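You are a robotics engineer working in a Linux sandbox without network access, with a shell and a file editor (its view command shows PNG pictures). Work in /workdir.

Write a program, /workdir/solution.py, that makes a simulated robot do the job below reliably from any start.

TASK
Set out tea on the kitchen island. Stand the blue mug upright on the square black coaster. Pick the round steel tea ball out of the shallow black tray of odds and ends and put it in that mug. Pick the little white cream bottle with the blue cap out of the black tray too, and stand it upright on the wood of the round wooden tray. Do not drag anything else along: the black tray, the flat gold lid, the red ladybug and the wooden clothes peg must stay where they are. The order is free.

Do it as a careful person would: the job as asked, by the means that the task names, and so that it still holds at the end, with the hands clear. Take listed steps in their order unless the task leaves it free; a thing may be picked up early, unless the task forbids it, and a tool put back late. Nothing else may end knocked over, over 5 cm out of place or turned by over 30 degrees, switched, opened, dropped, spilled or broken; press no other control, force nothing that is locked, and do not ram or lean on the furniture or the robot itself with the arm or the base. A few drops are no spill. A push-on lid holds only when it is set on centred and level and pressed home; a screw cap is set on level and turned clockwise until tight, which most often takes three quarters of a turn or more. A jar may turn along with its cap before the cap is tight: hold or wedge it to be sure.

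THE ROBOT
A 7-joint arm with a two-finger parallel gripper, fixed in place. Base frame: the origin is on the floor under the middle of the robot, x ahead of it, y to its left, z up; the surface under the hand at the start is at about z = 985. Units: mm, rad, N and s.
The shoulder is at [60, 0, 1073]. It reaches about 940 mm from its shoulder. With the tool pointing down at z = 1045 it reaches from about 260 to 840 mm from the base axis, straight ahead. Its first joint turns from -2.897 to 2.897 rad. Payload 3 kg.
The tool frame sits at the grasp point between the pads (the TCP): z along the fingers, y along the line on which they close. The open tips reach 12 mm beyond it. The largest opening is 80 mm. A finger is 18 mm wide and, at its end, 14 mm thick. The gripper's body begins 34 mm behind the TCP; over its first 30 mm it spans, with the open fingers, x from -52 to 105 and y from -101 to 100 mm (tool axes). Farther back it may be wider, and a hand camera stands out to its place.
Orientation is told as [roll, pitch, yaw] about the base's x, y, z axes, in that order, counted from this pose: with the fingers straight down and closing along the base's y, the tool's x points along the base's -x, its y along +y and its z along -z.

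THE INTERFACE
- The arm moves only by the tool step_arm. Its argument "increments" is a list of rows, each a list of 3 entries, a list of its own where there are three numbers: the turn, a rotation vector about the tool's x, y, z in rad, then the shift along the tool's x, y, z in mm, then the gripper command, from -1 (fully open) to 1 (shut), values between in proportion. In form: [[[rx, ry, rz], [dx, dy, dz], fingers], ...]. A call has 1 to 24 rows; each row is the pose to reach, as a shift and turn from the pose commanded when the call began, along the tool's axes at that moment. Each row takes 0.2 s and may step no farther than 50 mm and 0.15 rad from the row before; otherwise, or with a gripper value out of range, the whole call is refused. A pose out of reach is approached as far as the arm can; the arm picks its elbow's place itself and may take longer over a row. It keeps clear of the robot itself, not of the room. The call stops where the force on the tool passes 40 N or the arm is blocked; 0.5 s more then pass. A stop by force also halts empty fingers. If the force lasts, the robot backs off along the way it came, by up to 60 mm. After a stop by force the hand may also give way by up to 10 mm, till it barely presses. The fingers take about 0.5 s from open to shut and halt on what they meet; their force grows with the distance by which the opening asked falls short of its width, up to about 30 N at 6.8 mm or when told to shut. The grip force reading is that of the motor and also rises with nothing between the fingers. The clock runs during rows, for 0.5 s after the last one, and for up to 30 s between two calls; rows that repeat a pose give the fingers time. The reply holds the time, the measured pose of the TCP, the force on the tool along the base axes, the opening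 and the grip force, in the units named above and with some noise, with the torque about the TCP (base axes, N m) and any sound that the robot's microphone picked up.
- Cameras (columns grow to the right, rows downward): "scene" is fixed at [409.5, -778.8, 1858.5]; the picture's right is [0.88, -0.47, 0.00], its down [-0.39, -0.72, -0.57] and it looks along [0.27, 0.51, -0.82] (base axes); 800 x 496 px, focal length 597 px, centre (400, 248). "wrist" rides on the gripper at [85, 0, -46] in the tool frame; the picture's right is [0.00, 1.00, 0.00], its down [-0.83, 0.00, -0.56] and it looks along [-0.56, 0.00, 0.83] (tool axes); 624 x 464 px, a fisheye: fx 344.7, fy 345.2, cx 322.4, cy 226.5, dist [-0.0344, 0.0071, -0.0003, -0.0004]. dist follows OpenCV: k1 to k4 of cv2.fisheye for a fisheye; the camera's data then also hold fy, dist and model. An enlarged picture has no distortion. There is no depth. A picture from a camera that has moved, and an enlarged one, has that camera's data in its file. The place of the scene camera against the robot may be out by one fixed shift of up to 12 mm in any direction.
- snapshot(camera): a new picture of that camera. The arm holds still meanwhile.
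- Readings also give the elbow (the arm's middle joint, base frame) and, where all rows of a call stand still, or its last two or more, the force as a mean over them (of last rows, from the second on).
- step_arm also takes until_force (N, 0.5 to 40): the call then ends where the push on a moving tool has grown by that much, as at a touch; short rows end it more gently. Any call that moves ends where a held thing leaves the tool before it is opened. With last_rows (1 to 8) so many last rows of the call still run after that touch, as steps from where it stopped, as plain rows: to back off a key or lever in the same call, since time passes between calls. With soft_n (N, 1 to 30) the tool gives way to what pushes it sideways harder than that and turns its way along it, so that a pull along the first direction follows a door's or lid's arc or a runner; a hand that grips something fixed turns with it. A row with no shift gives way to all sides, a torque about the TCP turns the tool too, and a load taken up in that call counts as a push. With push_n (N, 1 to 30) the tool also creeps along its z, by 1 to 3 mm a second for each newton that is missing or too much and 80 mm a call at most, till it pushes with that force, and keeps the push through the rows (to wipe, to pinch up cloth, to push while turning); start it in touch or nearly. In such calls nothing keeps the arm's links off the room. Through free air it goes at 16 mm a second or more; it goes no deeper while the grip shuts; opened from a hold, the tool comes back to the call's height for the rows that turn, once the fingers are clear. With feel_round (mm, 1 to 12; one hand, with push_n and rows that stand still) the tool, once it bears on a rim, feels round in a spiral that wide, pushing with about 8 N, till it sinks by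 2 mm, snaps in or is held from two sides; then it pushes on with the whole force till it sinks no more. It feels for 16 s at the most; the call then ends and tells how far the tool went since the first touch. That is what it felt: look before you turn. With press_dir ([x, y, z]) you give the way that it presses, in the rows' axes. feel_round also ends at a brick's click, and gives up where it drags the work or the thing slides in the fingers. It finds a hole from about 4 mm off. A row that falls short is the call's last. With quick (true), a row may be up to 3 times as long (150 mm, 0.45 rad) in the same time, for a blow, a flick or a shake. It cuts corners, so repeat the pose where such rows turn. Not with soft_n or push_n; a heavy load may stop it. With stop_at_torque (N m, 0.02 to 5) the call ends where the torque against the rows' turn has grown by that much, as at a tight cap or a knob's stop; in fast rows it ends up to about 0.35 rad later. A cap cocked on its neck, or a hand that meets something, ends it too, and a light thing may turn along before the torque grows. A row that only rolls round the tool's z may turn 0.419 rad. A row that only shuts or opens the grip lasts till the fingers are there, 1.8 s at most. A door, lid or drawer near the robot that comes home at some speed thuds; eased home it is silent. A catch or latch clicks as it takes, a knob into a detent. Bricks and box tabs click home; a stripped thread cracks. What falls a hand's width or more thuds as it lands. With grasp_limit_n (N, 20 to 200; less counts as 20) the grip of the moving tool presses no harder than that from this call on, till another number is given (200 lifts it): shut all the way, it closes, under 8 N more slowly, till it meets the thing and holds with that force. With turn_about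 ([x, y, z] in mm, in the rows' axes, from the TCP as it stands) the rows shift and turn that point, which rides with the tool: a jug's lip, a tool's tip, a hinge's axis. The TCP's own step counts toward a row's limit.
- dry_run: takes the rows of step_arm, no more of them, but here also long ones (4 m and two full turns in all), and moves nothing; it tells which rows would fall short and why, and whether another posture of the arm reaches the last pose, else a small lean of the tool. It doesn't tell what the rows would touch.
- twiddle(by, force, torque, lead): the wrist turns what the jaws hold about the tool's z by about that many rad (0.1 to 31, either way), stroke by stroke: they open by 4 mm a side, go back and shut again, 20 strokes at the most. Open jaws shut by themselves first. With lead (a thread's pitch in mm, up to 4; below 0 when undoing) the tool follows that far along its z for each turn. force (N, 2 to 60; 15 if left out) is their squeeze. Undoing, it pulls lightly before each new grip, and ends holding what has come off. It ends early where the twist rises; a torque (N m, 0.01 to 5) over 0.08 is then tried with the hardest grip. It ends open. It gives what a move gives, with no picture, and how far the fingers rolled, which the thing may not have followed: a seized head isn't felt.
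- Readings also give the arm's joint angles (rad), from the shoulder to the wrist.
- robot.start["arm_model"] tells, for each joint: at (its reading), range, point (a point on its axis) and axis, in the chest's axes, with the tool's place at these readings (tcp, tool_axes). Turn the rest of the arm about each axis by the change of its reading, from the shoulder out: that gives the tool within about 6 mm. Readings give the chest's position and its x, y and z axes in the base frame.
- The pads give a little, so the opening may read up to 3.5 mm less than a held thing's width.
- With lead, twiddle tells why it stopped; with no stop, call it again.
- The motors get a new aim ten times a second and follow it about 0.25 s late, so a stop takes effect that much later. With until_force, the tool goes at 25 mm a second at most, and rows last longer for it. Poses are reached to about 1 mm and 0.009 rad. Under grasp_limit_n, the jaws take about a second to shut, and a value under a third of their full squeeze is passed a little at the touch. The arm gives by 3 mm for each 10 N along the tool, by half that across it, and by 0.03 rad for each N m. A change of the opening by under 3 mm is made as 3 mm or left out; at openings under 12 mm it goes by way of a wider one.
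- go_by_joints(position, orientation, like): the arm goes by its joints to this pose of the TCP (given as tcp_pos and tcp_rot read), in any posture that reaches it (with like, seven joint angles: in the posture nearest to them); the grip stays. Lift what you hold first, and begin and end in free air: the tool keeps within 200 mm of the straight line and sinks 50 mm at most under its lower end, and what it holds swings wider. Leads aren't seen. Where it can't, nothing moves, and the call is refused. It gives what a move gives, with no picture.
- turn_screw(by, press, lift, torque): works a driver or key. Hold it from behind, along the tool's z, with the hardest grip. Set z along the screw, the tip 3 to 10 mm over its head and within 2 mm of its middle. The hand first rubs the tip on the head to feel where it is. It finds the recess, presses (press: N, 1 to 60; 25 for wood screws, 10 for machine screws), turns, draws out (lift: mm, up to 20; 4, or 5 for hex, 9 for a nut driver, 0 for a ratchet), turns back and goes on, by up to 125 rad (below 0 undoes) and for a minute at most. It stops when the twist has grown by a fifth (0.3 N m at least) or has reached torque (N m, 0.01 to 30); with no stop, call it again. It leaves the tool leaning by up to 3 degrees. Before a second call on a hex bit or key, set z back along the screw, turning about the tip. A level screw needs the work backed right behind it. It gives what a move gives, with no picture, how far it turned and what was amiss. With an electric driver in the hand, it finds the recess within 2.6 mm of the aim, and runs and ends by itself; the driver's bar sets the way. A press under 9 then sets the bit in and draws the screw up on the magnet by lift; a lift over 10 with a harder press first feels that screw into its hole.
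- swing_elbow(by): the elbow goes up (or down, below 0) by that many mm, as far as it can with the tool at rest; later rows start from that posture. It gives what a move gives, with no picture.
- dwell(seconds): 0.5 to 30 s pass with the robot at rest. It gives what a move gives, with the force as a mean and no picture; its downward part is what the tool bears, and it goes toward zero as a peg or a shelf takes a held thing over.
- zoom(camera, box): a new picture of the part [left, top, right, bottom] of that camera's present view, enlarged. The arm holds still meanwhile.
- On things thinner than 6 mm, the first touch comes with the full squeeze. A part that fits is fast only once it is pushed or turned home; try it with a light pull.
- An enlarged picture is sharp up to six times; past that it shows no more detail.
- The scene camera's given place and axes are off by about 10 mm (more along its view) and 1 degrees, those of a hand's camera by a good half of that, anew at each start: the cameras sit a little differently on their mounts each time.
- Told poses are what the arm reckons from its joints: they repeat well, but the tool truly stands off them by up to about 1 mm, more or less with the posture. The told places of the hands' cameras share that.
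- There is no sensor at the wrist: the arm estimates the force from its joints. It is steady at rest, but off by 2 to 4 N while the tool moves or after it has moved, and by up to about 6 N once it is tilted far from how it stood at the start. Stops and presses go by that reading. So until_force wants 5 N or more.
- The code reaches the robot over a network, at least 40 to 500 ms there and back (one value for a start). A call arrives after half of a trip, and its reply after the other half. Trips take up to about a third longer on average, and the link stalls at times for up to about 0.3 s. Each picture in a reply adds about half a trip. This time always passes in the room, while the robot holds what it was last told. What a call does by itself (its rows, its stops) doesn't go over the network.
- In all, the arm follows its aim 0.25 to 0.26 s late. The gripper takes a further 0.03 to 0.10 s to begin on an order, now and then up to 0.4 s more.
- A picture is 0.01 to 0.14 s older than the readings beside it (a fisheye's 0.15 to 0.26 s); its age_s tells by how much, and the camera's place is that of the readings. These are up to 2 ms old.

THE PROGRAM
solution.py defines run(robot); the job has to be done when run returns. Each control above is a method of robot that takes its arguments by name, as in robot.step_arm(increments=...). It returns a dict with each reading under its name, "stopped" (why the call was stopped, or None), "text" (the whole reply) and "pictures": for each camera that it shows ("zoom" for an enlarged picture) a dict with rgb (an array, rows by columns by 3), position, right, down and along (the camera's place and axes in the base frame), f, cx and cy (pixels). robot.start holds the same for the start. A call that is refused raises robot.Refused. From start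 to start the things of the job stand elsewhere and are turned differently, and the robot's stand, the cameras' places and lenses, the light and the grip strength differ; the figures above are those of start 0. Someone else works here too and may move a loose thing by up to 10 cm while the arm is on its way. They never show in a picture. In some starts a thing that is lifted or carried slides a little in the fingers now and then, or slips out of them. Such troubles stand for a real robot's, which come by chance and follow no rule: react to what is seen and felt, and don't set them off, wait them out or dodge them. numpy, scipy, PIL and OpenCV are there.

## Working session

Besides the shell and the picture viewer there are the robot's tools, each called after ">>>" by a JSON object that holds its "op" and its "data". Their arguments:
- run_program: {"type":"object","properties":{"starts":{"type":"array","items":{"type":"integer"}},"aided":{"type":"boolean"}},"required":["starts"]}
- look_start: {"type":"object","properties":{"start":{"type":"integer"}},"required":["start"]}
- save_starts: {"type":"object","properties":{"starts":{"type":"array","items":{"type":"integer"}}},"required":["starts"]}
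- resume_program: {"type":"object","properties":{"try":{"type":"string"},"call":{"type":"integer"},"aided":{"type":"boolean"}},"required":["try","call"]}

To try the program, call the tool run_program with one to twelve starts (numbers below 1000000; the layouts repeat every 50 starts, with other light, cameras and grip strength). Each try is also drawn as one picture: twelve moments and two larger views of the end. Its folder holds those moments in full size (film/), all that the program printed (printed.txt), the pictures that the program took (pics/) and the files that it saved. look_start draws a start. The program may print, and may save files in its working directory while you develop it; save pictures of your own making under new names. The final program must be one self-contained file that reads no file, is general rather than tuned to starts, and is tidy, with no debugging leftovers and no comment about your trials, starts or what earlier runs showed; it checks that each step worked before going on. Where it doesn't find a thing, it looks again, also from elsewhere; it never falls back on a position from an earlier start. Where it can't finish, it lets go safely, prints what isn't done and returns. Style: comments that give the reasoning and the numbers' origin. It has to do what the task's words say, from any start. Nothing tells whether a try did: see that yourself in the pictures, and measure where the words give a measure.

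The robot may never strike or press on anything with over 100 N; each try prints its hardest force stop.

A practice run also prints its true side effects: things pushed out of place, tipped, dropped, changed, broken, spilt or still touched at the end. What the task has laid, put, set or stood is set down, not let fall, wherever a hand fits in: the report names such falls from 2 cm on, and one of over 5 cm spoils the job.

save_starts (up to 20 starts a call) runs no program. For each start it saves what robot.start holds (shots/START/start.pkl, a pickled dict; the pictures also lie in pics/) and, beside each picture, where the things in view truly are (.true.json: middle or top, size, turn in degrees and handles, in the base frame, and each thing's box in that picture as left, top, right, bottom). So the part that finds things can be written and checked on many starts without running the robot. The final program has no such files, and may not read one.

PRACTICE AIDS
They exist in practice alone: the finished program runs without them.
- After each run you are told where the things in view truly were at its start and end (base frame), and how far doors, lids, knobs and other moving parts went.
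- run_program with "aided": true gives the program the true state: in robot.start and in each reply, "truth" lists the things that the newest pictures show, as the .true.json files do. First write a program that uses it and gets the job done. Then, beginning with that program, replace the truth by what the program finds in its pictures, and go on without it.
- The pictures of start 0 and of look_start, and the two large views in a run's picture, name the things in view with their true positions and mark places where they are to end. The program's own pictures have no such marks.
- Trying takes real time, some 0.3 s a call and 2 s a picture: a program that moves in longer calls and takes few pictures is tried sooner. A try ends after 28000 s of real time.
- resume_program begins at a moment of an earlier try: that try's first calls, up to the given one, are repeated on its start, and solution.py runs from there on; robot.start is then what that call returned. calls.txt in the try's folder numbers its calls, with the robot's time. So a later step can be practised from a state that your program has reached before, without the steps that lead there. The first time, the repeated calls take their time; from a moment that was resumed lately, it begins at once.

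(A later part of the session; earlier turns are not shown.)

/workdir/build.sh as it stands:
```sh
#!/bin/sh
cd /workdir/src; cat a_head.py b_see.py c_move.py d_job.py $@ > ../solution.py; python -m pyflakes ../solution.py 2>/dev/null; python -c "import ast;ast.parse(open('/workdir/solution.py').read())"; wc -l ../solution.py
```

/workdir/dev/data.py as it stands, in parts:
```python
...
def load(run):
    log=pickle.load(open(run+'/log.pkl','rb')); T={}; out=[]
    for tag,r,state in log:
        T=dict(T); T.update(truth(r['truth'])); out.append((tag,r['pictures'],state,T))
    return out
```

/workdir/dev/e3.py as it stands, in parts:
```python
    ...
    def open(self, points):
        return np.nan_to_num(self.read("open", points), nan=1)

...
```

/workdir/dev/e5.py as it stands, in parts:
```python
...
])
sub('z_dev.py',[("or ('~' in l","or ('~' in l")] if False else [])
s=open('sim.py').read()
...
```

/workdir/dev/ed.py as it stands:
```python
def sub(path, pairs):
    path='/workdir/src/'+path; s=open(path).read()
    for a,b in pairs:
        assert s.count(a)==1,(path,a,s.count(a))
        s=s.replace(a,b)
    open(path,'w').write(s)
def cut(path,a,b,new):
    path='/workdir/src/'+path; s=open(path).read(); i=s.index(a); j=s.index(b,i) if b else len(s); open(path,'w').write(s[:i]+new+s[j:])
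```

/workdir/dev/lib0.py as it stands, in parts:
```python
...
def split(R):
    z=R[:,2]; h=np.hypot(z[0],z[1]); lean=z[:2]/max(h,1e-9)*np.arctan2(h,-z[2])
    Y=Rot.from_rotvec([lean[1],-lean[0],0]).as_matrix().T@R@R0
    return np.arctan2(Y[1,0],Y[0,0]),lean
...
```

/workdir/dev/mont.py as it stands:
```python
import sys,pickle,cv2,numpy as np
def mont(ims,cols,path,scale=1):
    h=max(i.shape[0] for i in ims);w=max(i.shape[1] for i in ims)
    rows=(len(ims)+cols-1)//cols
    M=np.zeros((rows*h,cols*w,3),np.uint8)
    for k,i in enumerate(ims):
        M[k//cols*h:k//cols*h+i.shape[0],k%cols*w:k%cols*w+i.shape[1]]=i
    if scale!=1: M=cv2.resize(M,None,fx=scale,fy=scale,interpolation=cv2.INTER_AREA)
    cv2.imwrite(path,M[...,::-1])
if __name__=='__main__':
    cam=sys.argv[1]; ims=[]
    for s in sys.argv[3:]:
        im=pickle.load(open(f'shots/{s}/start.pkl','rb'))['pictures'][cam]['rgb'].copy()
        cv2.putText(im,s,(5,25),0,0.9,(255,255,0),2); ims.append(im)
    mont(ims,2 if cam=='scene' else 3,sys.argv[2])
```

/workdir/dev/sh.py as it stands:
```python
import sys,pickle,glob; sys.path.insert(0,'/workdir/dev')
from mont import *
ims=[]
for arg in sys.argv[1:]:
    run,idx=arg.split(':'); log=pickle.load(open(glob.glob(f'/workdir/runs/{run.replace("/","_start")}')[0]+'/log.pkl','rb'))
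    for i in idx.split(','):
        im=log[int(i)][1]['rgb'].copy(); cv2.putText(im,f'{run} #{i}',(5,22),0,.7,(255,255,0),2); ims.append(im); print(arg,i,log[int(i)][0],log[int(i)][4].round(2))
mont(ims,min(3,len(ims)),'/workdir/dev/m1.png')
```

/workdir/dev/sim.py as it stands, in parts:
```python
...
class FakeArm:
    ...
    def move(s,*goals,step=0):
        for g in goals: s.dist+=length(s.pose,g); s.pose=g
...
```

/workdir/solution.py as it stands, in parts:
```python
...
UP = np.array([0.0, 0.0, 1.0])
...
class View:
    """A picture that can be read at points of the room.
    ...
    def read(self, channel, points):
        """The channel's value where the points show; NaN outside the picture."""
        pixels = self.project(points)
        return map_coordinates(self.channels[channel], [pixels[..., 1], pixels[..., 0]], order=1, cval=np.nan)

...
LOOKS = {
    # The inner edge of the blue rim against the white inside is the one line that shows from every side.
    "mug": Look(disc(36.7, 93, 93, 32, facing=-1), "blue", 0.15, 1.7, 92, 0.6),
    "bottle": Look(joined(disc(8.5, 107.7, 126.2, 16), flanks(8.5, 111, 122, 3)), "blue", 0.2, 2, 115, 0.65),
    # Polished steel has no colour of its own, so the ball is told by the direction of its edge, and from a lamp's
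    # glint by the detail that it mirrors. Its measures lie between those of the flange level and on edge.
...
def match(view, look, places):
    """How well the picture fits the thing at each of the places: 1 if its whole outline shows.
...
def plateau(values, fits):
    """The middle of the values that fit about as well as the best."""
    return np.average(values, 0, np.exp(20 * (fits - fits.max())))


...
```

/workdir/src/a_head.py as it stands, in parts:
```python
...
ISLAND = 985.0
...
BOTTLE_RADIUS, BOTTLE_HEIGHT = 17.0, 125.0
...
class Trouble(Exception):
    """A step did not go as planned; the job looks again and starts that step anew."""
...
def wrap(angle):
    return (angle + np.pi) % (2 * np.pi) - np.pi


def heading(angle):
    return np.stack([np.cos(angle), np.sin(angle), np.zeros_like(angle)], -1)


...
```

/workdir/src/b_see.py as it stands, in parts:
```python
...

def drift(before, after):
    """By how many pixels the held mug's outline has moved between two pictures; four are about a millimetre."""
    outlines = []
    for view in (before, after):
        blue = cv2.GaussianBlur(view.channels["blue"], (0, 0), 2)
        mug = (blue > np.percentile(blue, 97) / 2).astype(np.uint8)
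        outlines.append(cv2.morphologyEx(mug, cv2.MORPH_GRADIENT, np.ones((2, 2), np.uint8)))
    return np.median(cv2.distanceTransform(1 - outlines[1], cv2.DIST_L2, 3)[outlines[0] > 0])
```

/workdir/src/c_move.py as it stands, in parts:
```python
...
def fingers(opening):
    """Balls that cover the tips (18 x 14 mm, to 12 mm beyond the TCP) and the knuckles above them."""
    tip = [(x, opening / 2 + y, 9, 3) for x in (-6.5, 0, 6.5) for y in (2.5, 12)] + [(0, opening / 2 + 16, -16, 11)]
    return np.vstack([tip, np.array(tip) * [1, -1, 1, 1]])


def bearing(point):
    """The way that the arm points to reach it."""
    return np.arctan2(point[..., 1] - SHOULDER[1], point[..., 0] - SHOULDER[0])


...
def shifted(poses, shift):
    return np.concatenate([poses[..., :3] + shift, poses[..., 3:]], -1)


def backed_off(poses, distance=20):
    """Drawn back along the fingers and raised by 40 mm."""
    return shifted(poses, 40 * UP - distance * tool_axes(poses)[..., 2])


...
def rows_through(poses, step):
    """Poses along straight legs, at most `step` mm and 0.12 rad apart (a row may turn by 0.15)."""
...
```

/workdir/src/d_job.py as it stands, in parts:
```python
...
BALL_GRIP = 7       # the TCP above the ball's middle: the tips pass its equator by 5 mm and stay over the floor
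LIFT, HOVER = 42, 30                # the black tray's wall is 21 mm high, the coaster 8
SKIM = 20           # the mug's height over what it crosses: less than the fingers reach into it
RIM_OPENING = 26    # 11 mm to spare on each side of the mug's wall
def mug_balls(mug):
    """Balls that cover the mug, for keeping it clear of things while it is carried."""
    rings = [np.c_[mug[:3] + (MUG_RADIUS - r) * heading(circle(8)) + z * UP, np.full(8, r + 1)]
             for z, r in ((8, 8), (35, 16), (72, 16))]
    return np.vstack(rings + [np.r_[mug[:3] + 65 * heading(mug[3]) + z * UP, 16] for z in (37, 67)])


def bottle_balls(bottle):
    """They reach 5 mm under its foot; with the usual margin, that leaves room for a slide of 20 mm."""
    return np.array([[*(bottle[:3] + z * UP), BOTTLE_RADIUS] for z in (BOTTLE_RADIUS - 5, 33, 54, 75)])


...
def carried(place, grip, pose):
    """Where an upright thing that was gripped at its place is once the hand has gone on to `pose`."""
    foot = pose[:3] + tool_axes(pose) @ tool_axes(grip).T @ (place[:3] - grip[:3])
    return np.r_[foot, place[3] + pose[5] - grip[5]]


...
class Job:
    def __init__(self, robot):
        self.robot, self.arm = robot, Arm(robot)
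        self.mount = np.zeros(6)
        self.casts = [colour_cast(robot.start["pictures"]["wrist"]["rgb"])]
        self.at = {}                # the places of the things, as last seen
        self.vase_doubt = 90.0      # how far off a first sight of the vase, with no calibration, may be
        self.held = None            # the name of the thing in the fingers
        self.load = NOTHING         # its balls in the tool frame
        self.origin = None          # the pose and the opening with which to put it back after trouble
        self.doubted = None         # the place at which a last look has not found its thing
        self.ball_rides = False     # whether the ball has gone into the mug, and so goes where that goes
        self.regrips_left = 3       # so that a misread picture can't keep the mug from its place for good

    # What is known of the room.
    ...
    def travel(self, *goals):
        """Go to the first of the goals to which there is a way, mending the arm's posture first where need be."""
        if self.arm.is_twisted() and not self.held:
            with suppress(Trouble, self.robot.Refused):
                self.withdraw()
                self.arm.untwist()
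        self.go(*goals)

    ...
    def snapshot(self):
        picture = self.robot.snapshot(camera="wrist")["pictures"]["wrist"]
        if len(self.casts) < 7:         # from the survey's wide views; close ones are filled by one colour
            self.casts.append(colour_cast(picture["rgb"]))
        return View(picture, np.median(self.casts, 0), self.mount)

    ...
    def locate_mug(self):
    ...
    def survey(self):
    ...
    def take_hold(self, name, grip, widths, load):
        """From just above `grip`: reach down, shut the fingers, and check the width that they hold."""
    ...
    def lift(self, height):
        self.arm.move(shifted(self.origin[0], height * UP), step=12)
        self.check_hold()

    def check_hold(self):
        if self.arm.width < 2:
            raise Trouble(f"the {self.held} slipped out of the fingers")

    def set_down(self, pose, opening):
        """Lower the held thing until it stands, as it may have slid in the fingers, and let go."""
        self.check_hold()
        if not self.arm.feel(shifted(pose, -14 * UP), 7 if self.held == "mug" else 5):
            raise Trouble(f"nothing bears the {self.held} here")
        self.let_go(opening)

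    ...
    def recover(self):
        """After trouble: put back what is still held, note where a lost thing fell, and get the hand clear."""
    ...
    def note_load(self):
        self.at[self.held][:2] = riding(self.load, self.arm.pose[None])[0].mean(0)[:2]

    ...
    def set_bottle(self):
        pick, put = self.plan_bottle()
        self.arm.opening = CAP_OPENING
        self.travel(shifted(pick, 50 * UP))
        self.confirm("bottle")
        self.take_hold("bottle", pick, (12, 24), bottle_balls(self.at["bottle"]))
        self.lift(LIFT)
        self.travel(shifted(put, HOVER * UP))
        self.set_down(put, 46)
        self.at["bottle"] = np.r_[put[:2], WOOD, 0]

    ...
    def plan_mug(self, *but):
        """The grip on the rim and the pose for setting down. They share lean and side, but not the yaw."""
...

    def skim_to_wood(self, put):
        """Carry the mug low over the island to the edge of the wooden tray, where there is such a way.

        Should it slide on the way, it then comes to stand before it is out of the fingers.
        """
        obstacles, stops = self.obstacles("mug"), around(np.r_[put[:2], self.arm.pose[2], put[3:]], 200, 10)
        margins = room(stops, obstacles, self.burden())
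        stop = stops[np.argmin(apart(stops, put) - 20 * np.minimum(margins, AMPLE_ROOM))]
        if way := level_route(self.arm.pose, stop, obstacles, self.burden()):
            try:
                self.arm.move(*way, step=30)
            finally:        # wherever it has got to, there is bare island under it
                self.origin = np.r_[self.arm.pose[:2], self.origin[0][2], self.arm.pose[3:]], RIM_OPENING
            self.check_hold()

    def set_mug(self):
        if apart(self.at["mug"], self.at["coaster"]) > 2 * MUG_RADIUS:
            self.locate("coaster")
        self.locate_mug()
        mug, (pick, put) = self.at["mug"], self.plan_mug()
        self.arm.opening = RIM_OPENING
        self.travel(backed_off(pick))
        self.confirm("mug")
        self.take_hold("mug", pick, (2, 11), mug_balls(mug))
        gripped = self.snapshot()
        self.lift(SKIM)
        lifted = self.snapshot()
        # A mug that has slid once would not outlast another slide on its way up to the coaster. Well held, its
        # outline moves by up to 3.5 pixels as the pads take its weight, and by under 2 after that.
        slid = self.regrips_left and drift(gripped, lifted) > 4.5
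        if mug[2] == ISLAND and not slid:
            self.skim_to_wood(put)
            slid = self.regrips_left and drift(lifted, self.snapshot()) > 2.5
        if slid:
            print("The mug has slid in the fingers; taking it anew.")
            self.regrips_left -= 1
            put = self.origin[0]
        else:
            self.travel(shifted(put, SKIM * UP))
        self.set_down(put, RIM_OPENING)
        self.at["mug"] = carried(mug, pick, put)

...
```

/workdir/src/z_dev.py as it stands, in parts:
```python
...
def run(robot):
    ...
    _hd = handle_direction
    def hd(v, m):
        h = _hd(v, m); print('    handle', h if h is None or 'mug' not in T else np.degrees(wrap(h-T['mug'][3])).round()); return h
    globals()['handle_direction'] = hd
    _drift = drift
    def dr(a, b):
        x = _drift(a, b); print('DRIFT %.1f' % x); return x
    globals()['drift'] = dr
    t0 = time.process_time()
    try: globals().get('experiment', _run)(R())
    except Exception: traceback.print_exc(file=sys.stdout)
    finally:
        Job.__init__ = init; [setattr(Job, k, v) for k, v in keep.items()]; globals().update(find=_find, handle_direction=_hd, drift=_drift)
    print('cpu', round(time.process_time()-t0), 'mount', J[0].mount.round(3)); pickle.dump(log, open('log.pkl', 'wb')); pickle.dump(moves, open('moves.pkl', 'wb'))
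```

```bash
cd /workdir/runs; grep -v "^    find" 033_start463/out.txt | cut -c1-150 | sed -n 10,50p; echo ======; grep -v "^    find" 033_start310/out.txt | grep -B6 -A2 "~ tray" | cut -c1-150; echo =====; grep -v "^    find" 033_start468/out.txt | grep -B8 -A8 "left the tool" | cut -c1-150
```

```text
#8 look_at<locate<bottle_is_set [ 512.  310. 1232.] [  0.  30. 200.] t 66.9
#9 confirm<set_bottle<achieve [ 566.  329. 1147.] [ 0. -0. 40.] t 77.7
    arm [565.3, 329.2, 1096.7] w 17.6 F [-0.7, -1.4, 0.0] 
REL #10 bottle lifted lean 0 w 16.6 [ 1.  0. 26.] tilt 1
REL #11 bottle hover lean -0 w 16.6 [ 0. -3. 26.] tilt 3
    arm [282.3, 538.2, 1151.1] w 16.6 F [0.2, -1.0, 1.0] stopped in row 4: the force on the tool changed by as much a
    arm [282.1, 538.5, 1151.0] w 16.6 F [-0.7, -0.7, -0.4] stopped in row 3: the force on the tool changed by as much a
    arm [282.1, 538.4, 1151.0] w 45.5 F [-0.7, -0.8, -0.3] 
   ~ ball [-28.  39.   0.] z 989.0 tilt 0
   ~ bottle [-281.  204.   27.] z 1016.0 tilt 0
   ~ lid [-9. 26.  0.] z 989.0 tilt 0
   ~ ladybug [-44.  38.   0.] z 989.0 tilt 0
   ~ peg [-34.  61.   0.] z 989.0 tilt 0
   ~ tray [-28.  39.   0.] z 985.0 tilt 0
#12 look_at<locate<bottle_is_set [ 327.  502. 1258.] [  0.  30. -40.] t 103.4
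#13 look_at<locate<locate_mug [ 678.  386. 1204.] [  0.  30. 140.] t 113.6
    handle -1.0
#14 look_at<locate<ball_is_in [ 470.  301. 1136.] [  0.  30. 140.] t 117.1
#15 look_at<locate<ball_is_in [ 441.  341. 1136.] [ -0.  30. 140.] t 120.0
#16 confirm<put_ball_in<achieve [ 487.  302. 1070.] [-0. -0. 40.] t 126.5
    arm [487.0, 302.0, 1015.1] w 37.6 F [-0.3, -1.4, -0.5] 
REL #17 ball lifted lean -0 w 37.6 [ 1. -2.  0.] tilt 0
   ~ ball [237.  46. 109.] z 1098.0 tilt 8
#18 put_ball_in<achieve<run [ 722.  348. 1125.] [ 0. -5. 40.] t 138.2
    arm [722.3, 349.1, 1072.3] w 37.4 F [0.3, -1.0, 1.2] stopped in row 20: the force on the tool changed by as much 
    arm [722.3, 348.6, 1072.7] w 37.4 F [-0.9, -1.3, 0.4] stopped in row 4: the force on the tool changed by as much a
    arm [722.2, 348.6, 1073.9] w 41.9 F [1.3, 0.0, -0.8] 
    arm [722.3, 348.5, 1074.2] w 25.9 F [1.0, -0.8, -0.1] 
   ~ ball [   2.    0. -107.] z 991.0 tilt 0
#19 look_at<locate<locate_mug [ 679.  386. 1205.] [ -0.  30. 140.] t 159.5
    handle -1.0
#20 look_at<locate<set_mug [ 489.  530. 1148.] [  0.  30. -29.] t 170.0
#21 look_at<locate<locate_mug [ 679.  386. 1205.] [ -0.  30. 140.] t 180.9
    handle -1.0
#22 confirm<set_mug<achieve [ 760.  334. 1112.] [  0. -20.  80.] t 187.2
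    arm [760.2, 341.0, 1055.0] w 6.1 F [-0.1, -1.9, 1.2] 
#23 set_mug<achieve<run [ 760.  341. 1055.] [  0. -20.  80.] t 194.1
REL #24 mug lifted lean 20 w 6.1 [ 2. -2.  0.] tilt 2
   ~ mug [ 1. -2. 15.] z 1000.0 tilt 2
   ~ ball [ 2. -2. 17.] z 1008.0 tilt 2
#25 set_mug<achieve<run [ 761.  340. 1073.] [ -1. -20.  80.] t 196.0
======
    arm [201.7, 770.3, 1147.3] w 16.3 F [1.3, 0.0, 0.4] stopped in row 4: the force on the tool changed by as much a
    arm [201.7, 770.3, 1147.3] w 46.2 F [1.2, -0.3, 0.2] 
   ~ ball [-4.  4.  0.] z 989.0 tilt 0
   ~ bottle [-293.  217.   27.] z 1016.0 tilt 0
   ~ ladybug [-5.  4.  0.] z 989.0 tilt 0
   ~ peg [-4.  6.  0.] z 989.0 tilt 0
   ~ tray [-4.  4.  0.] z 985.0 tilt 0
#17 look_at<locate<bottle_is_set [ 151.  742. 1259.] [  0.  30. 210.] t 113.2
#18 look_at<locate<locate_mug [ 540.  676. 1203.] [ -0.  30. 230.] t 116.9
=====
#21 confirm<set_mug<achieve [ 925.   -5. 1120.] [  0. -40.  30.] t 192.4
    arm [937.2, 1.3, 1065.7] w 6.2 F [-0.9, -2.5, 0.3] 
#22 set_mug<achieve<run [9.370e+02 1.000e+00 1.066e+03] [ -0. -40.  30.] t 198.9
REL #23 mug lifted lean 40 w 6.2 [-1.  0.  3.] tilt 2
   ~ mug [-0.  0. 16.] z 1001.0 tilt 2
   ~ ball [-1.  1. 17.] z 1006.0 tilt 62
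#24 set_mug<achieve<run [9.370e+02 1.000e+00 1.083e+03] [  0. -40.  30.] t 200.7
DRIFT 1.9
    arm [695.2, 183.7, 1083.4] w 0.0 F [0.2, -1.6, -1.6] stopped in row 13: the held thing left the tool; the command
Trouble: the arm was stopped: stopped in row 13: the held thing left the tool; the commanded pose is now the measured one
    arm [694.7, 184.1, 1083.3] w 0.0 F [-1.2, -0.7, -0.9] 
   ~ mug [-216.  189.  -50.] z 951.0 tilt 89
   ~ ball [-191.  184.  -14.] z 992.0 tilt 122
#25 look_at<locate<set_mug [ 594.  262. 1146.] [ -0.  30. 190.] t 216.5
#26 look_at<locate<locate_mug [ 668.  153. 1204.] [ -0.  30. 190.] t 220.0
#27 look_at<locate<locate_mug [ 725.   59. 1249.] [  0.  30. -90.] t 234.0
#28 look_at<locate<locate_mug [ 673.  145. 1296.] [-0.  0. 20.] t 240.3
#29 look_at<locate<locate_mug [ 710.  172. 1341.] [  0.  20. 150.] t 248.6
```

```bash
cd /workdir; python dev/sh.py 033/463:9,10,11 033/468:24,25,26; grep -l "^H [0-9]" runs/*/printed.txt runs/*/out.txt 2>/dev/null | while read f; do echo $f; grep "^H [0-9]" $f | cut -c1-100; done | head -80
```

```text
033/463:9,10,11 9 confirm<set_bottle<achieve [0.03 0.   0.01]
033/463:9,10,11 10 lifted [0.03 0.   0.01]
033/463:9,10,11 11 hover [0.03 0.   0.01]
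033/468:24,25,26 24 set_mug<achieve<run [0.05 0.   0.01]
033/468:24,25,26 25 look_at<locate<set_mug [0.05 0.   0.01]
033/468:24,25,26 26 look_at<locate<locate_mug [0.05 0.   0.01]
runs/022_start60/printed.txt
H 18 held w 6.2 slid 10 tilt 19 | end tilt 0 hdl -66
H 30 held w 5.9 slid 18 tilt 14 | end tilt 0 hdl -60
H 18 held w 6.2 slid 2 tilt 2 | end tilt 0 hdl -59
H 30 held w 6.2 slid 1 tilt 2 | end tilt 0 hdl -59
H 18 held w 6.2 slid 5 tilt 2 | end tilt 0 hdl -56
H 30 held w 6.2 slid 2 tilt 2 | end tilt 0 hdl -56
H 18 held w 6.2 slid 1 tilt 1 | end tilt 0 hdl -56
H 30 held w 5.3 slid 18 tilt 4 | end tilt 0 hdl -47
H 18 held w 5.6 slid 4 tilt 4 | end tilt 0 hdl -46
H 30 held w 5.9 slid 16 tilt 10 | end tilt 0 hdl -45
H 18 held w 5.9 slid 2 tilt 2 | end tilt 0 hdl -44
H 30 held w 5.9 slid 9 tilt 11 | end tilt 0 hdl -36
H 18 held w 6.2 slid 4 tilt 2 | end tilt 0 hdl -30
H 30 held w 6.2 slid 1 tilt 2 | end tilt 0 hdl -31
```

View /workdir/dev/m1.png

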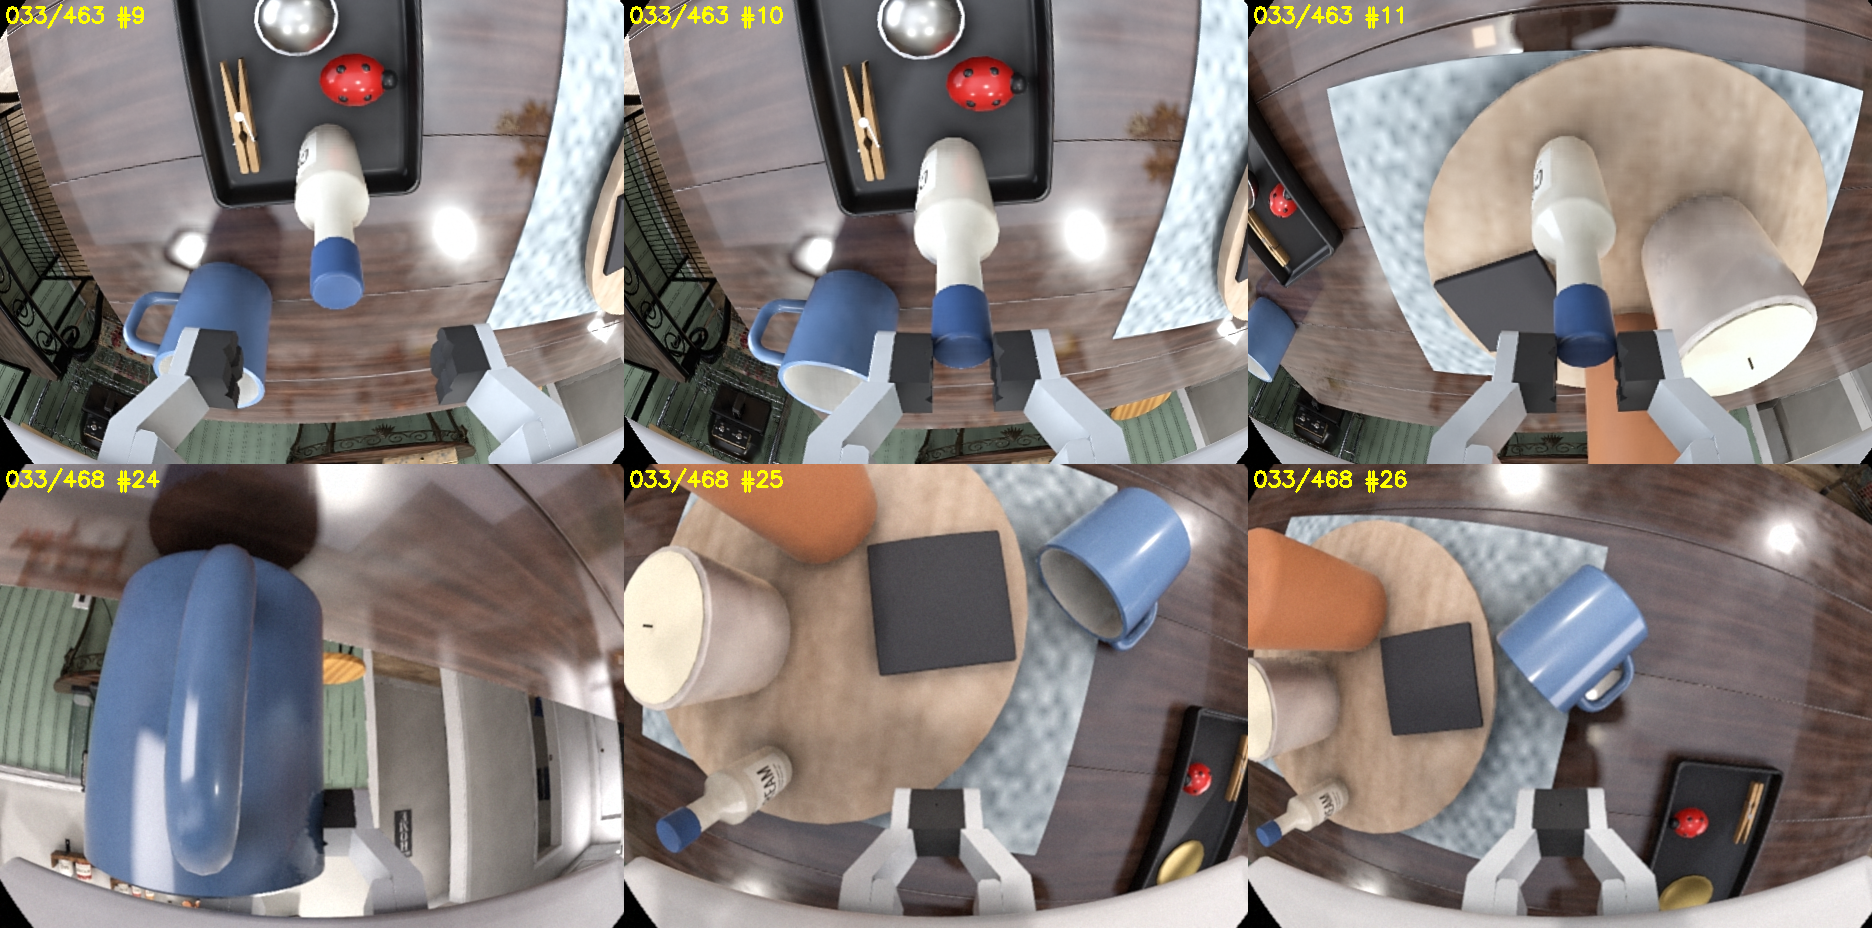

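```bash
cd /workdir/dev; cat > t_bsag.py <<'EOF'
import sys, pickle, glob, re, numpy as np, cv2
sys.path.insert(0,'/workdir')
from solution import *
np.set_printoptions(suppress=True, precision=1, linewidth=170)
def sag(view, bottle):
    drops = np.arange(-4, 32)
    fits = match(view, LOOKS["bottle"], bottle - drops[:, None] * np.r_[UP, 0])
    return plateau(drops, fits), fits.max()
rows=[]
for d in sorted(glob.glob('/workdir/runs/0[23]*')):
    try: txt=open(d+'/out.txt').read()
    except Exception: continue
    ms=list(re.finditer(r'REL #(\d+) bottle lifted lean (\S+) w (\S+) \[(.*)\]',txt))
    if not ms: continue
    log=pickle.load(open(d+'/log.pkl','rb'))
    for m in ms:
        tag,pic,T,mount,cast,at=log[int(m[1])]; rel=np.array(m[4].split(),float)
        H=42 if d<'/workdir/runs/034' else 52
        s,f=sag(View(pic,cast,mount),at['bottle']+np.r_[0,0,H,0]); rows.append((round(float(s),1),round(float(f),2),d[-12:],m[1],m[2],m[3],rel))
rows.sort(key=lambda r:r[0]); print(len(rows))
for r in rows[:4]+rows[-22:]: print(*r)
print('true>4:'); [print(*r) for r in rows if np.linalg.norm(r[-1])>4]
EOF
python t_bsag.py
```

```text
69
-1.5 1.0 029_start215 19 -0 17.6 [ 0.  0. -1.]
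-1.0 0.52 029_start157 10 -0 17.7 [0. 1. 0.]
-0.8 0.48 029_start116 18 55 17.1 [-1. -0.  1.]
-0.7 0.97 029_start103 12 -0 17.6 [1. 1. 0.]
1.1 1.0 /032_start15 10 0 17.6 [-0.  0.  0.]
1.2 0.57 027_start114 10 35 17.5 [ 0. -1.  0.]
1.2 1.0 033_start410 13 24 17.6 [-1. -0.  1.]
1.3 0.78 /023_start54 10 0 17.6 [ 0. -0. -0.]
1.3 0.94 032_start269 10 -0 17.7 [-0.  0.  0.]
1.6 0.97 024_start103 23 0 17.6 [ 1.  1. -0.]
1.6 0.83 024_start117 10 0 17.7 [-0.  0.  1.]
1.6 1.0 027_start156 12 0 17.4 [-0. -0.  0.]
1.8 0.92 024_start119 10 -0 17.8 [-1.  0. -1.]
1.9 0.68 /023_start63 10 0 17.5 [-1.  0.  0.]
1.9 1.0 028_start156 12 -0 17.4 [ 1. -1.  0.]
1.9 1.0 029_start156 10 -0 17.7 [-0.  1.  1.]
1.9 0.9 029_start218 10 -0 17.6 [-0.  1. -0.]
2.0 1.0 032_start368 10 0 17.7 [ 0.  0. -0.]
2.5 1.0 029_start201 10 -0 17.6 [1. 1. 1.]
2.8 0.84 024_start105 12 0 17.4 [1. 0. 0.]
2.9 0.94 027_start154 10 -0 17.6 [-0. -1. -0.]
3.5 0.93 027_start119 10 0 17.8 [ 0.  1. -0.]
3.5 0.83 033_start468 10 -0 17.6 [ 1. -0. -0.]
18.6 1.0 032_start107 12 -0 17.0 [ 0. -0. 18.]
24.3 0.88 033_start310 15 24 16.5 [10. -0. 21.]
26.1 1.0 033_start463 10 0 16.6 [ 1.  0. 26.]
true>4:
18.6 1.0 032_start107 12 -0 17.0 [ 0. -0. 18.]
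24.3 0.88 033_start310 15 24 16.5 [10. -0. 21.]
26.1 1.0 033_start463 10 0 16.6 [ 1.  0. 26.]
```

```bash
cd /workdir/dev; python - <<'EOF'
from ed import sub, cut
sub('b_see.py',[('''def drift(before, after):''','''def sag(view, bottle):
    """How far below its reckoned place the bottle hangs in the fingers."""
    drops = np.arange(-4, 32)
    return plateau(drops, match(view, LOOKS["bottle"], bottle - drops[:, None] * np.r_[UP, 0]))


def drift(before, after):''')])
sub('d_job.py',[
('''LIFT, HOVER = 42, 30                # the black tray's wall is 21 mm high, the coaster 8
''','''SLIDE = 28                          # how far the bottle can slide and still be held
LIFT, HOVER = SLIDE + 24, SLIDE + 7     # the black tray's wall is 21 mm high
'''),
('''    """They reach 5 mm under its foot; with the usual margin, that leaves room for a slide of 20 mm."""
    return np.array([[*(bottle[:3] + z * UP), BOTTLE_RADIUS] for z in (BOTTLE_RADIUS - 5, 33, 54, 75)])
''','''    """They reach 15 mm under its foot; with the usual margin, that leaves room for any slide."""
    return np.array([[*(bottle[:3] + z * UP), BOTTLE_RADIUS] for z in np.linspace(BOTTLE_RADIUS - 15, 75, 5)])
'''),
('''        self.regrips_left = 3       # so that a misread picture can't keep the mug from its place for good
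''','''        self.regrips_left = 8       # so that misread pictures can't keep a thing from its place for good
'''),
('''    def set_down(self, pose, opening):''','''    def check_slide(self, has_slid):
        """A thing that has slid once would not outlast another slide, so it is set down, to be taken anew."""
        if has_slid and self.regrips_left:
            self.regrips_left -= 1
            trouble = Trouble(f"the {self.held} has slid in the fingers")
            self.note_load()
            self.set_down(*self.origin)
            raise trouble

    def set_down(self, pose, opening):'''),
('''        self.lift(LIFT)
        self.travel(shifted(put, HOVER * UP))
''','''        self.lift(LIFT)
        self.check_slide(sag(self.snapshot(), carried(self.at["bottle"], pick, self.arm.pose)) > 8)  # 4 if well held
        self.travel(shifted(put, HOVER * UP))
'''),
])
cut('d_job.py','    def skim_to_wood','        obstacles, stops','''    def skim_to_wood(self, put, lifted):
        """Carry the mug low over the island to the edge of the wooden tray, where there is such a way.

        Should it slide, it then comes to stand before it is out of the fingers. Dragged on from there it would
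        topple within some 75 mm, so after every 60 mm it is compared with its picture when just `lifted`.
        """
''')
cut('d_job.py','            try:\n                self.arm.move(*way, step=30)','    def set_mug','''            rows = rows_through([self.arm.pose, *way], 30)
            for first in range(0, len(rows), 2):
                stretch = rows[first:first + 2]
                self.origin = shifted(stretch[-1], -SKIM * UP), RIM_OPENING
                self.arm.move(*stretch)
                self.check_hold()
                self.check_slide(drift(lifted, self.snapshot()) > 3)        # under 2 if well held

''')
cut('d_job.py','        # A mug that has slid once','        self.set_down(put, RIM_OPENING)','''        self.check_slide(drift(gripped, lifted) > 5)        # up to 4 as the pads take its weight
        if mug[2] == ISLAND:
            self.skim_to_wood(put, lifted)
        self.travel(shifted(put, SKIM * UP))
''')
sub('z_dev.py',[('''    t0 = time.process_time()''','''    _sag = sag
    def sg(a, b):
        x = _sag(a, b); print('SAG %.1f' % x); return x
    globals()['sag'] = sg
    t0 = time.process_time()'''),("drift=_drift)","drift=_drift, sag=_sag)")])
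EOF
cat > ../src/x5.py <<'EOF'


def experiment(robot):
    job = Job(robot); job.survey(); arm = job.arm
    def truth():
        for cam in ("wrist", "scene"):
            for o in robot.snapshot(camera=cam)["truth"]:
                if o["name"] == "mug": return o["tilt"], o["centre"]
    for n in range(8):
        job.locate_mug()
        mug, (pick, put) = job.at["mug"], job.plan_mug()
        arm.opening = RIM_OPENING
        job.travel(backed_off(pick))
        job.take_hold("mug", shifted(pick, 18 * UP), (2, 11), mug_balls(mug))
        way = bearing(mug) + [np.pi / 2, -np.pi / 2, np.pi * 0.8, -0.2 * np.pi][n % 4]
        goal = shifted(arm.pose, 60 * heading(way))
        try: arm.move(*rows_through([arm.pose, goal], 30.5)); t = ''
        except Trouble as e: t = str(e)[:70]
        a = truth(); w = arm.width
        job.origin = shifted(goal, -SKIM * UP), RIM_OPENING
        try:
            if t: raise Trouble(t)
            job.check_slide(True)
        except Trouble as e:
            t += str(e)[:50]; job.recover()
        b = truth(); print('XD', n, 'lean %.0f' % -np.degrees(pick[4]), 'way', np.degrees(wrap(way - pick[5])).round(), a, w, t, '->', b)
        if b and b[0] > 10: break
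EOF
cd ..; ./build.sh x5.py z_dev.py; awk 'length>120{print FILENAME": "FNR": "length}' src/[a-d]_*.py
```

```text
1451 ../solution.py
```

>>> {"op": "run_program", "data": {"starts": [368,60,15,269], "aided": true}}

```text
start 368: the program ran to its end; ended at 363 s after 156 calls; force stops 0; side effects: none; picture: runs/034_start368/film.png
truly, at the start (base frame, mm): mug middle [938.0, -35.0, 1031.0], turned -172.0 degrees; slate coaster middle [685.0, 276.0, 1020.0], turned 16.0 degrees; tea ball middle [539.0, -20.0, 1009.0], turned 0.0 degrees; miniature bottle middle [622.0, -10.0, 1051.0], turned 0.0 degrees; wooden turntable tray middle [670.0, 381.0, 1002.0], turned -4.0 degrees; canning lid middle [477.0, -20.0, 990.0], turned 0.0 degrees; ladybug magnet middle [579.0, 8.0, 998.0], turned 0.0 degrees; clothes peg middle [594.0, -60.0, 994.0], turned 0.0 degrees; black drip tray middle [539.0, -20.0, 997.0], turned 0.0 degrees; dried flower bunch middle [740.0, 371.0, 1182.0], turned -4.0 degrees; jar candle middle [643.0, 423.0, 1063.0], turned -4.0 degrees; orange vase middle [740.0, 371.0, 1107.0], turned -4.0 degrees
truly, at the end (base frame, mm): mug middle [894.0, -28.0, 1031.0], turned -176.0 degrees; slate coaster middle [685.0, 276.0, 1020.0], turned 16.0 degrees; miniature bottle middle [622.0, -10.0, 1051.0], turned 0.0 degrees; wooden turntable tray middle [670.0, 381.0, 1002.0], turned -4.0 degrees; canning lid middle [477.0, -20.0, 990.0], turned 0.0 degrees; clothes peg middle [594.0, -60.0, 994.0], turned 0.0 degrees; black drip tray middle [539.0, -20.0, 997.0], turned 0.0 degrees

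start 60: the program ran to its end; ended at 84 s after 27 calls; force stops 0; side effects: none; picture: runs/034_start60/film.png
truly, at the start (base frame, mm): mug middle [576.0, 703.0, 1031.0], turned -90.0 degrees; slate coaster middle [336.0, 798.0, 1020.0], turned 61.0 degrees; tea ball middle [443.0, 485.0, 1009.0], turned 45.0 degrees; miniature bottle middle [494.0, 551.0, 1051.0], turned 45.0 degrees; wooden turntable tray middle [252.0, 861.0, 1002.0], turned 41.0 degrees; canning lid middle [399.0, 441.0, 990.0], turned 45.0 degrees; ladybug magnet middle [451.0, 533.0, 998.0], turned 45.0 degrees; clothes peg middle [510.0, 496.0, 994.0], turned 45.0 degrees; black drip tray middle [443.0, 485.0, 997.0], turned 45.0 degrees
truly, at the end (base frame, mm): mug middle [640.0, 628.0, 1031.0], turned -92.0 degrees; slate coaster middle [336.0, 798.0, 1020.0], turned 61.0 degrees; tea ball middle [443.0, 485.0, 1009.0], turned 45.0 degrees; miniature bottle middle [494.0, 551.0, 1051.0], turned 45.0 degrees; wooden turntable tray middle [252.0, 861.0, 1002.0], turned 41.0 degrees; canning lid middle [399.0, 441.0, 990.0], turned 45.0 degrees; ladybug magnet middle [451.0, 533.0, 998.0], turned 45.0 degrees; clothes peg middle [510.0, 496.0, 994.0], turned 45.0 degrees; black drip tray middle [443.0, 485.0, 997.0], turned 45.0 degrees; orange vase middle [308.0, 903.0, 1107.0], turned 41.0 degrees; woven place mat middle [273.0, 853.0, 986.0], turned 41.0 degrees; dried flower bunch middle [308.0, 903.0, 1182.0], turned 41.0 degrees; jar candle middle [203.0, 872.0, 1063.0], turned 41.0 degrees

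start 15: the program ran to its end; ended at 124 s after 41 calls; force stops 0; side effects: mug is still touched; picture: runs/034_start15/film.png
truly, at the start (base frame, mm): mug middle [416.0, 563.0, 1031.0], turned -147.0 degrees; slate coaster middle [209.0, 705.0, 1020.0], turned 61.0 degrees; tea ball middle [315.0, 392.0, 1009.0], turned 45.0 degrees; miniature bottle middle [367.0, 457.0, 1051.0], turned 45.0 degrees; wooden turntable tray middle [125.0, 768.0, 1002.0], turned 41.0 degrees; canning lid middle [272.0, 348.0, 990.0], turned 45.0 degrees; ladybug magnet middle [324.0, 440.0, 998.0], turned 45.0 degrees; clothes peg middle [383.0, 402.0, 994.0], turned 45.0 degrees; black drip tray middle [315.0, 392.0, 997.0], turned 45.0 degrees; dried flower bunch middle [181.0, 810.0, 1182.0], turned 41.0 degrees
truly, at the end (base frame, mm): mug middle [437.0, 575.0, 1031.0], turned -147.0 degrees; slate coaster middle [209.0, 705.0, 1020.0], turned 61.0 degrees; tea ball middle [315.0, 392.0, 1009.0], turned 45.0 degrees; miniature bottle middle [367.0, 457.0, 1051.0], turned 45.0 degrees; wooden turntable tray middle [125.0, 768.0, 1002.0], turned 41.0 degrees; canning lid middle [272.0, 348.0, 990.0], turned 45.0 degrees; ladybug magnet middle [324.0, 440.0, 998.0], turned 45.0 degrees; clothes peg middle [383.0, 402.0, 994.0], turned 45.0 degrees; black drip tray middle [315.0, 392.0, 997.0], turned 45.0 degrees; orange vase middle [181.0, 810.0, 1107.0], turned 41.0 degrees; woven place mat middle [146.0, 759.0, 986.0], turned 41.0 degrees; dried flower bunch middle [181.0, 810.0, 1182.0], turned 41.0 degrees; jar candle middle [76.0, 778.0, 1063.0], turned 41.0 degrees

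start 269: the program ran to its end; ended at 126 s after 42 calls; force stops 0; side effects: mug is still touched; picture: runs/034_start269/film.png
truly, at the start (base frame, mm): mug middle [884.0, -335.0, 1031.0], turned -125.0 degrees; slate coaster middle [646.0, 33.0, 1020.0], turned 16.0 degrees; tea ball middle [500.0, -263.0, 1009.0], turned 0.0 degrees; miniature bottle middle [583.0, -253.0, 1051.0], turned 0.0 degrees; wooden turntable tray middle [631.0, 138.0, 1002.0], turned -4.0 degrees; canning lid middle [438.0, -263.0, 990.0], turned 0.0 degrees; ladybug magnet middle [540.0, -235.0, 998.0], turned 0.0 degrees; clothes peg middle [555.0, -303.0, 994.0], turned 0.0 degrees; black drip tray middle [500.0, -263.0, 997.0], turned 0.0 degrees
truly, at the end (base frame, mm): mug middle [845.0, -264.0, 1031.0], turned -128.0 degrees; slate coaster middle [646.0, 33.0, 1020.0], turned 16.0 degrees; tea ball middle [500.0, -263.0, 1009.0], turned 0.0 degrees; miniature bottle middle [583.0, -253.0, 1051.0], turned 0.0 degrees; wooden turntable tray middle [631.0, 138.0, 1002.0], turned -4.0 degrees; canning lid middle [438.0, -263.0, 990.0], turned 0.0 degrees; ladybug magnet middle [540.0, -235.0, 998.0], turned 0.0 degrees; clothes peg middle [555.0, -303.0, 994.0], turned 0.0 degrees; black drip tray middle [500.0, -263.0, 997.0], turned 0.0 degrees; orange vase middle [701.0, 128.0, 1107.0], turned -4.0 degrees; dried flower bunch middle [701.0, 128.0, 1182.0], turned -4.0 degrees
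```

```bash
cd /workdir/runs; for d in 034_*; do echo "== $d"; grep -E "^XD|Trouble|Error|Stuck" $d/out.txt | cut -c1-220; done
```

```text
== 034_start15
XD 0 lean 20 way 67.0 (1, [368.0, 590.0, 1032.0]) 5.9 the mug has slid in the fingers -> (0, [370.0, 590.0, 1031.0])
    raise Trouble(f"the fingers met something on their way to the {name}")
<run_path>.Trouble: the fingers met something on their way to the mug
== 034_start269
XD 0 lean 40 way 59.0 (0, [908.0, -280.0, 1031.0]) 4.4 the mug has slid in the fingers -> (0, [909.0, -279.0, 1031.0])
    raise Trouble(f"the fingers did not close on the {name}")
<run_path>.Trouble: the fingers did not close on the mug
== 034_start368
XD 0 lean 40 way 68.0 (0, [939.0, 25.0, 1031.0]) 5.7 the mug has slid in the fingers -> (0, [940.0, 26.0, 1031.0])
XD 1 lean 40 way -118.0 (0, [941.0, -32.0, 1031.0]) 3.6 the mug has slid in the fingers -> (0, [941.0, -31.0, 1031.0])
XD 2 lean 40 way 122.0 (3, [894.0, 3.0, 1032.0]) 5.3 the mug has slid in the fingers -> (0, [893.0, 4.0, 1031.0])
XD 3 lean 27 way -26.0 (0, [923.0, -19.0, 1031.0]) 6.3 the arm fell short of its aimthe arm fell short of its aim -> (0, [916.0, -29.0, 1031.0])
XD 4 lean 34 way 98.0 (0, [917.0, 30.0, 1031.0]) 6.1 the mug has slid in the fingers -> (0, [918.0, 30.0, 1031.0])
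XD 5 lean 34 way -78.0 (0, [920.0, -30.0, 1031.0]) 6.1 the mug has slid in the fingers -> (0, [920.0, -31.0, 1031.0])
XD 6 lean 34 way 152.0 (0, [873.0, 5.0, 1031.0]) 6.1 the mug has slid in the fingers -> (0, [873.0, 5.0, 1031.0])
XD 7 lean 20 way -26.0 (1, [902.0, -18.0, 1031.0]) 6.1 the arm fell short of its aimthe arm fell short of its aim -> (0, [894.0, -28.0, 1031.0])
== 034_start60
    raise Trouble(f"the fingers did not close on the {name}")
<run_path>.Trouble: the fingers did not close on the mug
```

```bash
cd /workdir; tail -22 runs/034_start15/out.txt | cut -c1-170; python - <<'EOF'
import pickle,numpy as np
np.set_printoptions(suppress=True,precision=1)
mv=pickle.load(open('/workdir/runs/034_start15/moves.pkl','rb'))
for p0,k,r in mv[-5:]: print(p0[:3],np.degrees(p0[3:]),len(k['increments']),r['tcp_pos'],r['ft_force'],r['gripper_width'],(r['stopped'] or '')[:40])
EOF
ls runs/034_start15/film
```

```text
#11 experiment<run<<module> [ 419.  588. 1181.] [  0. -20.  80.] t 97.9
XD 0 lean 20 way 67.0 (1, [368.0, 590.0, 1032.0]) 5.9 the mug has slid in the fingers -> (0, [370.0, 590.0, 1031.0])
UNTWIST [1.979, -0.354, -0.667, 1.354, -0.248, 2.054, -0.171] -> [0.993, -0.25, 0.005, 1.367, -0.003, 2.016, -0.405] [277.5, 336.4, 1436.0] None
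#12 look_at<locate<locate_mug [ 320.  600. 1203.] [  0.  30. 180.] t 110.6
    find mug 1.00 err [-1.  -2.1  0. ] 
    handle 0.0
    arm [421.7, 609.1, 1089.8] w 25.9 F [0.1, 0.1, 0.9] stopped in row 11: the force on the tool changed by as much 
    arm [421.7, 609.0, 1089.5] w 25.9 F [-0.4, -2.1, 1.7] stopped in row 4: the force on the tool changed by as much a
Traceback (most recent call last):
  File "solution.py", line 1447, in run
    try: globals().get('experiment', _run)(R())
         ~~~~~~~~~~~~~~~~~~~~~~~~~~~~~~~~~^^^^^
  File "solution.py", line 1355, in experiment
    job.take_hold("mug", shifted(pick, 18 * UP), (2, 11), mug_balls(mug))
    ~~~~~~~~~~~~~^^^^^^^^^^^^^^^^^^^^^^^^^^^^^^^^^^^^^^^^^^^^^^^^^^^^^^^^
  File "solution.py", line 1421, in pu
    keep['take_hold'](s, name, grip, *a)
    ~~~~~~~~~~~~~~~~~^^^^^^^^^^^^^^^^^^^
  File "solution.py", line 1029, in take_hold
    raise Trouble(f"the fingers met something on their way to the {name}")
<run_path>.Trouble: the fingers met something on their way to the mug
cpu 28 mount [-5.390e-01 -4.338e+00 -2.608e+00  1.300e-02 -3.000e-03 -1.200e-02]
[ 277.5  336.4 1436. ] [-0.4 -0.3 80.3] 22 [319.7, 599.5, 1203.4] [1.5, 0.2, -0.3] 25.9 
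[ 319.7  599.5 1203.4] [  0.1  29.9 179.8] 21 [422.8, 604.7, 1112.7] [0.3, -0.1, 0.5] 25.9 
[ 422.8  604.7 1112.7] [  0.2 -19.9 110.1] 14 [421.7, 609.1, 1089.8] [0.1, 0.1, 0.9] 25.9 stopped in row 11: the force on the tool
[ 421.7  609.1 1089.8] [  0.  -20.1 110.1] 2 [421.6, 608.1, 1091.6] [1.1, -0.5, 0.2] 25.9 
[ 421.6  608.1 1091.6] [  0.1 -20.  110.1] 7 [421.7, 609.0, 1089.5] [-0.4, -2.1, 1.7] 25.9 stopped in row 4: the force on the tool 
00_0s.png
01_21s.png
02_26s.png
03_43s.png
04_49s.png
05_66s.png
06_77s.png
07_89s.png
08_96s.png
09_111s.png
10_117s.png
11_124s.png
```

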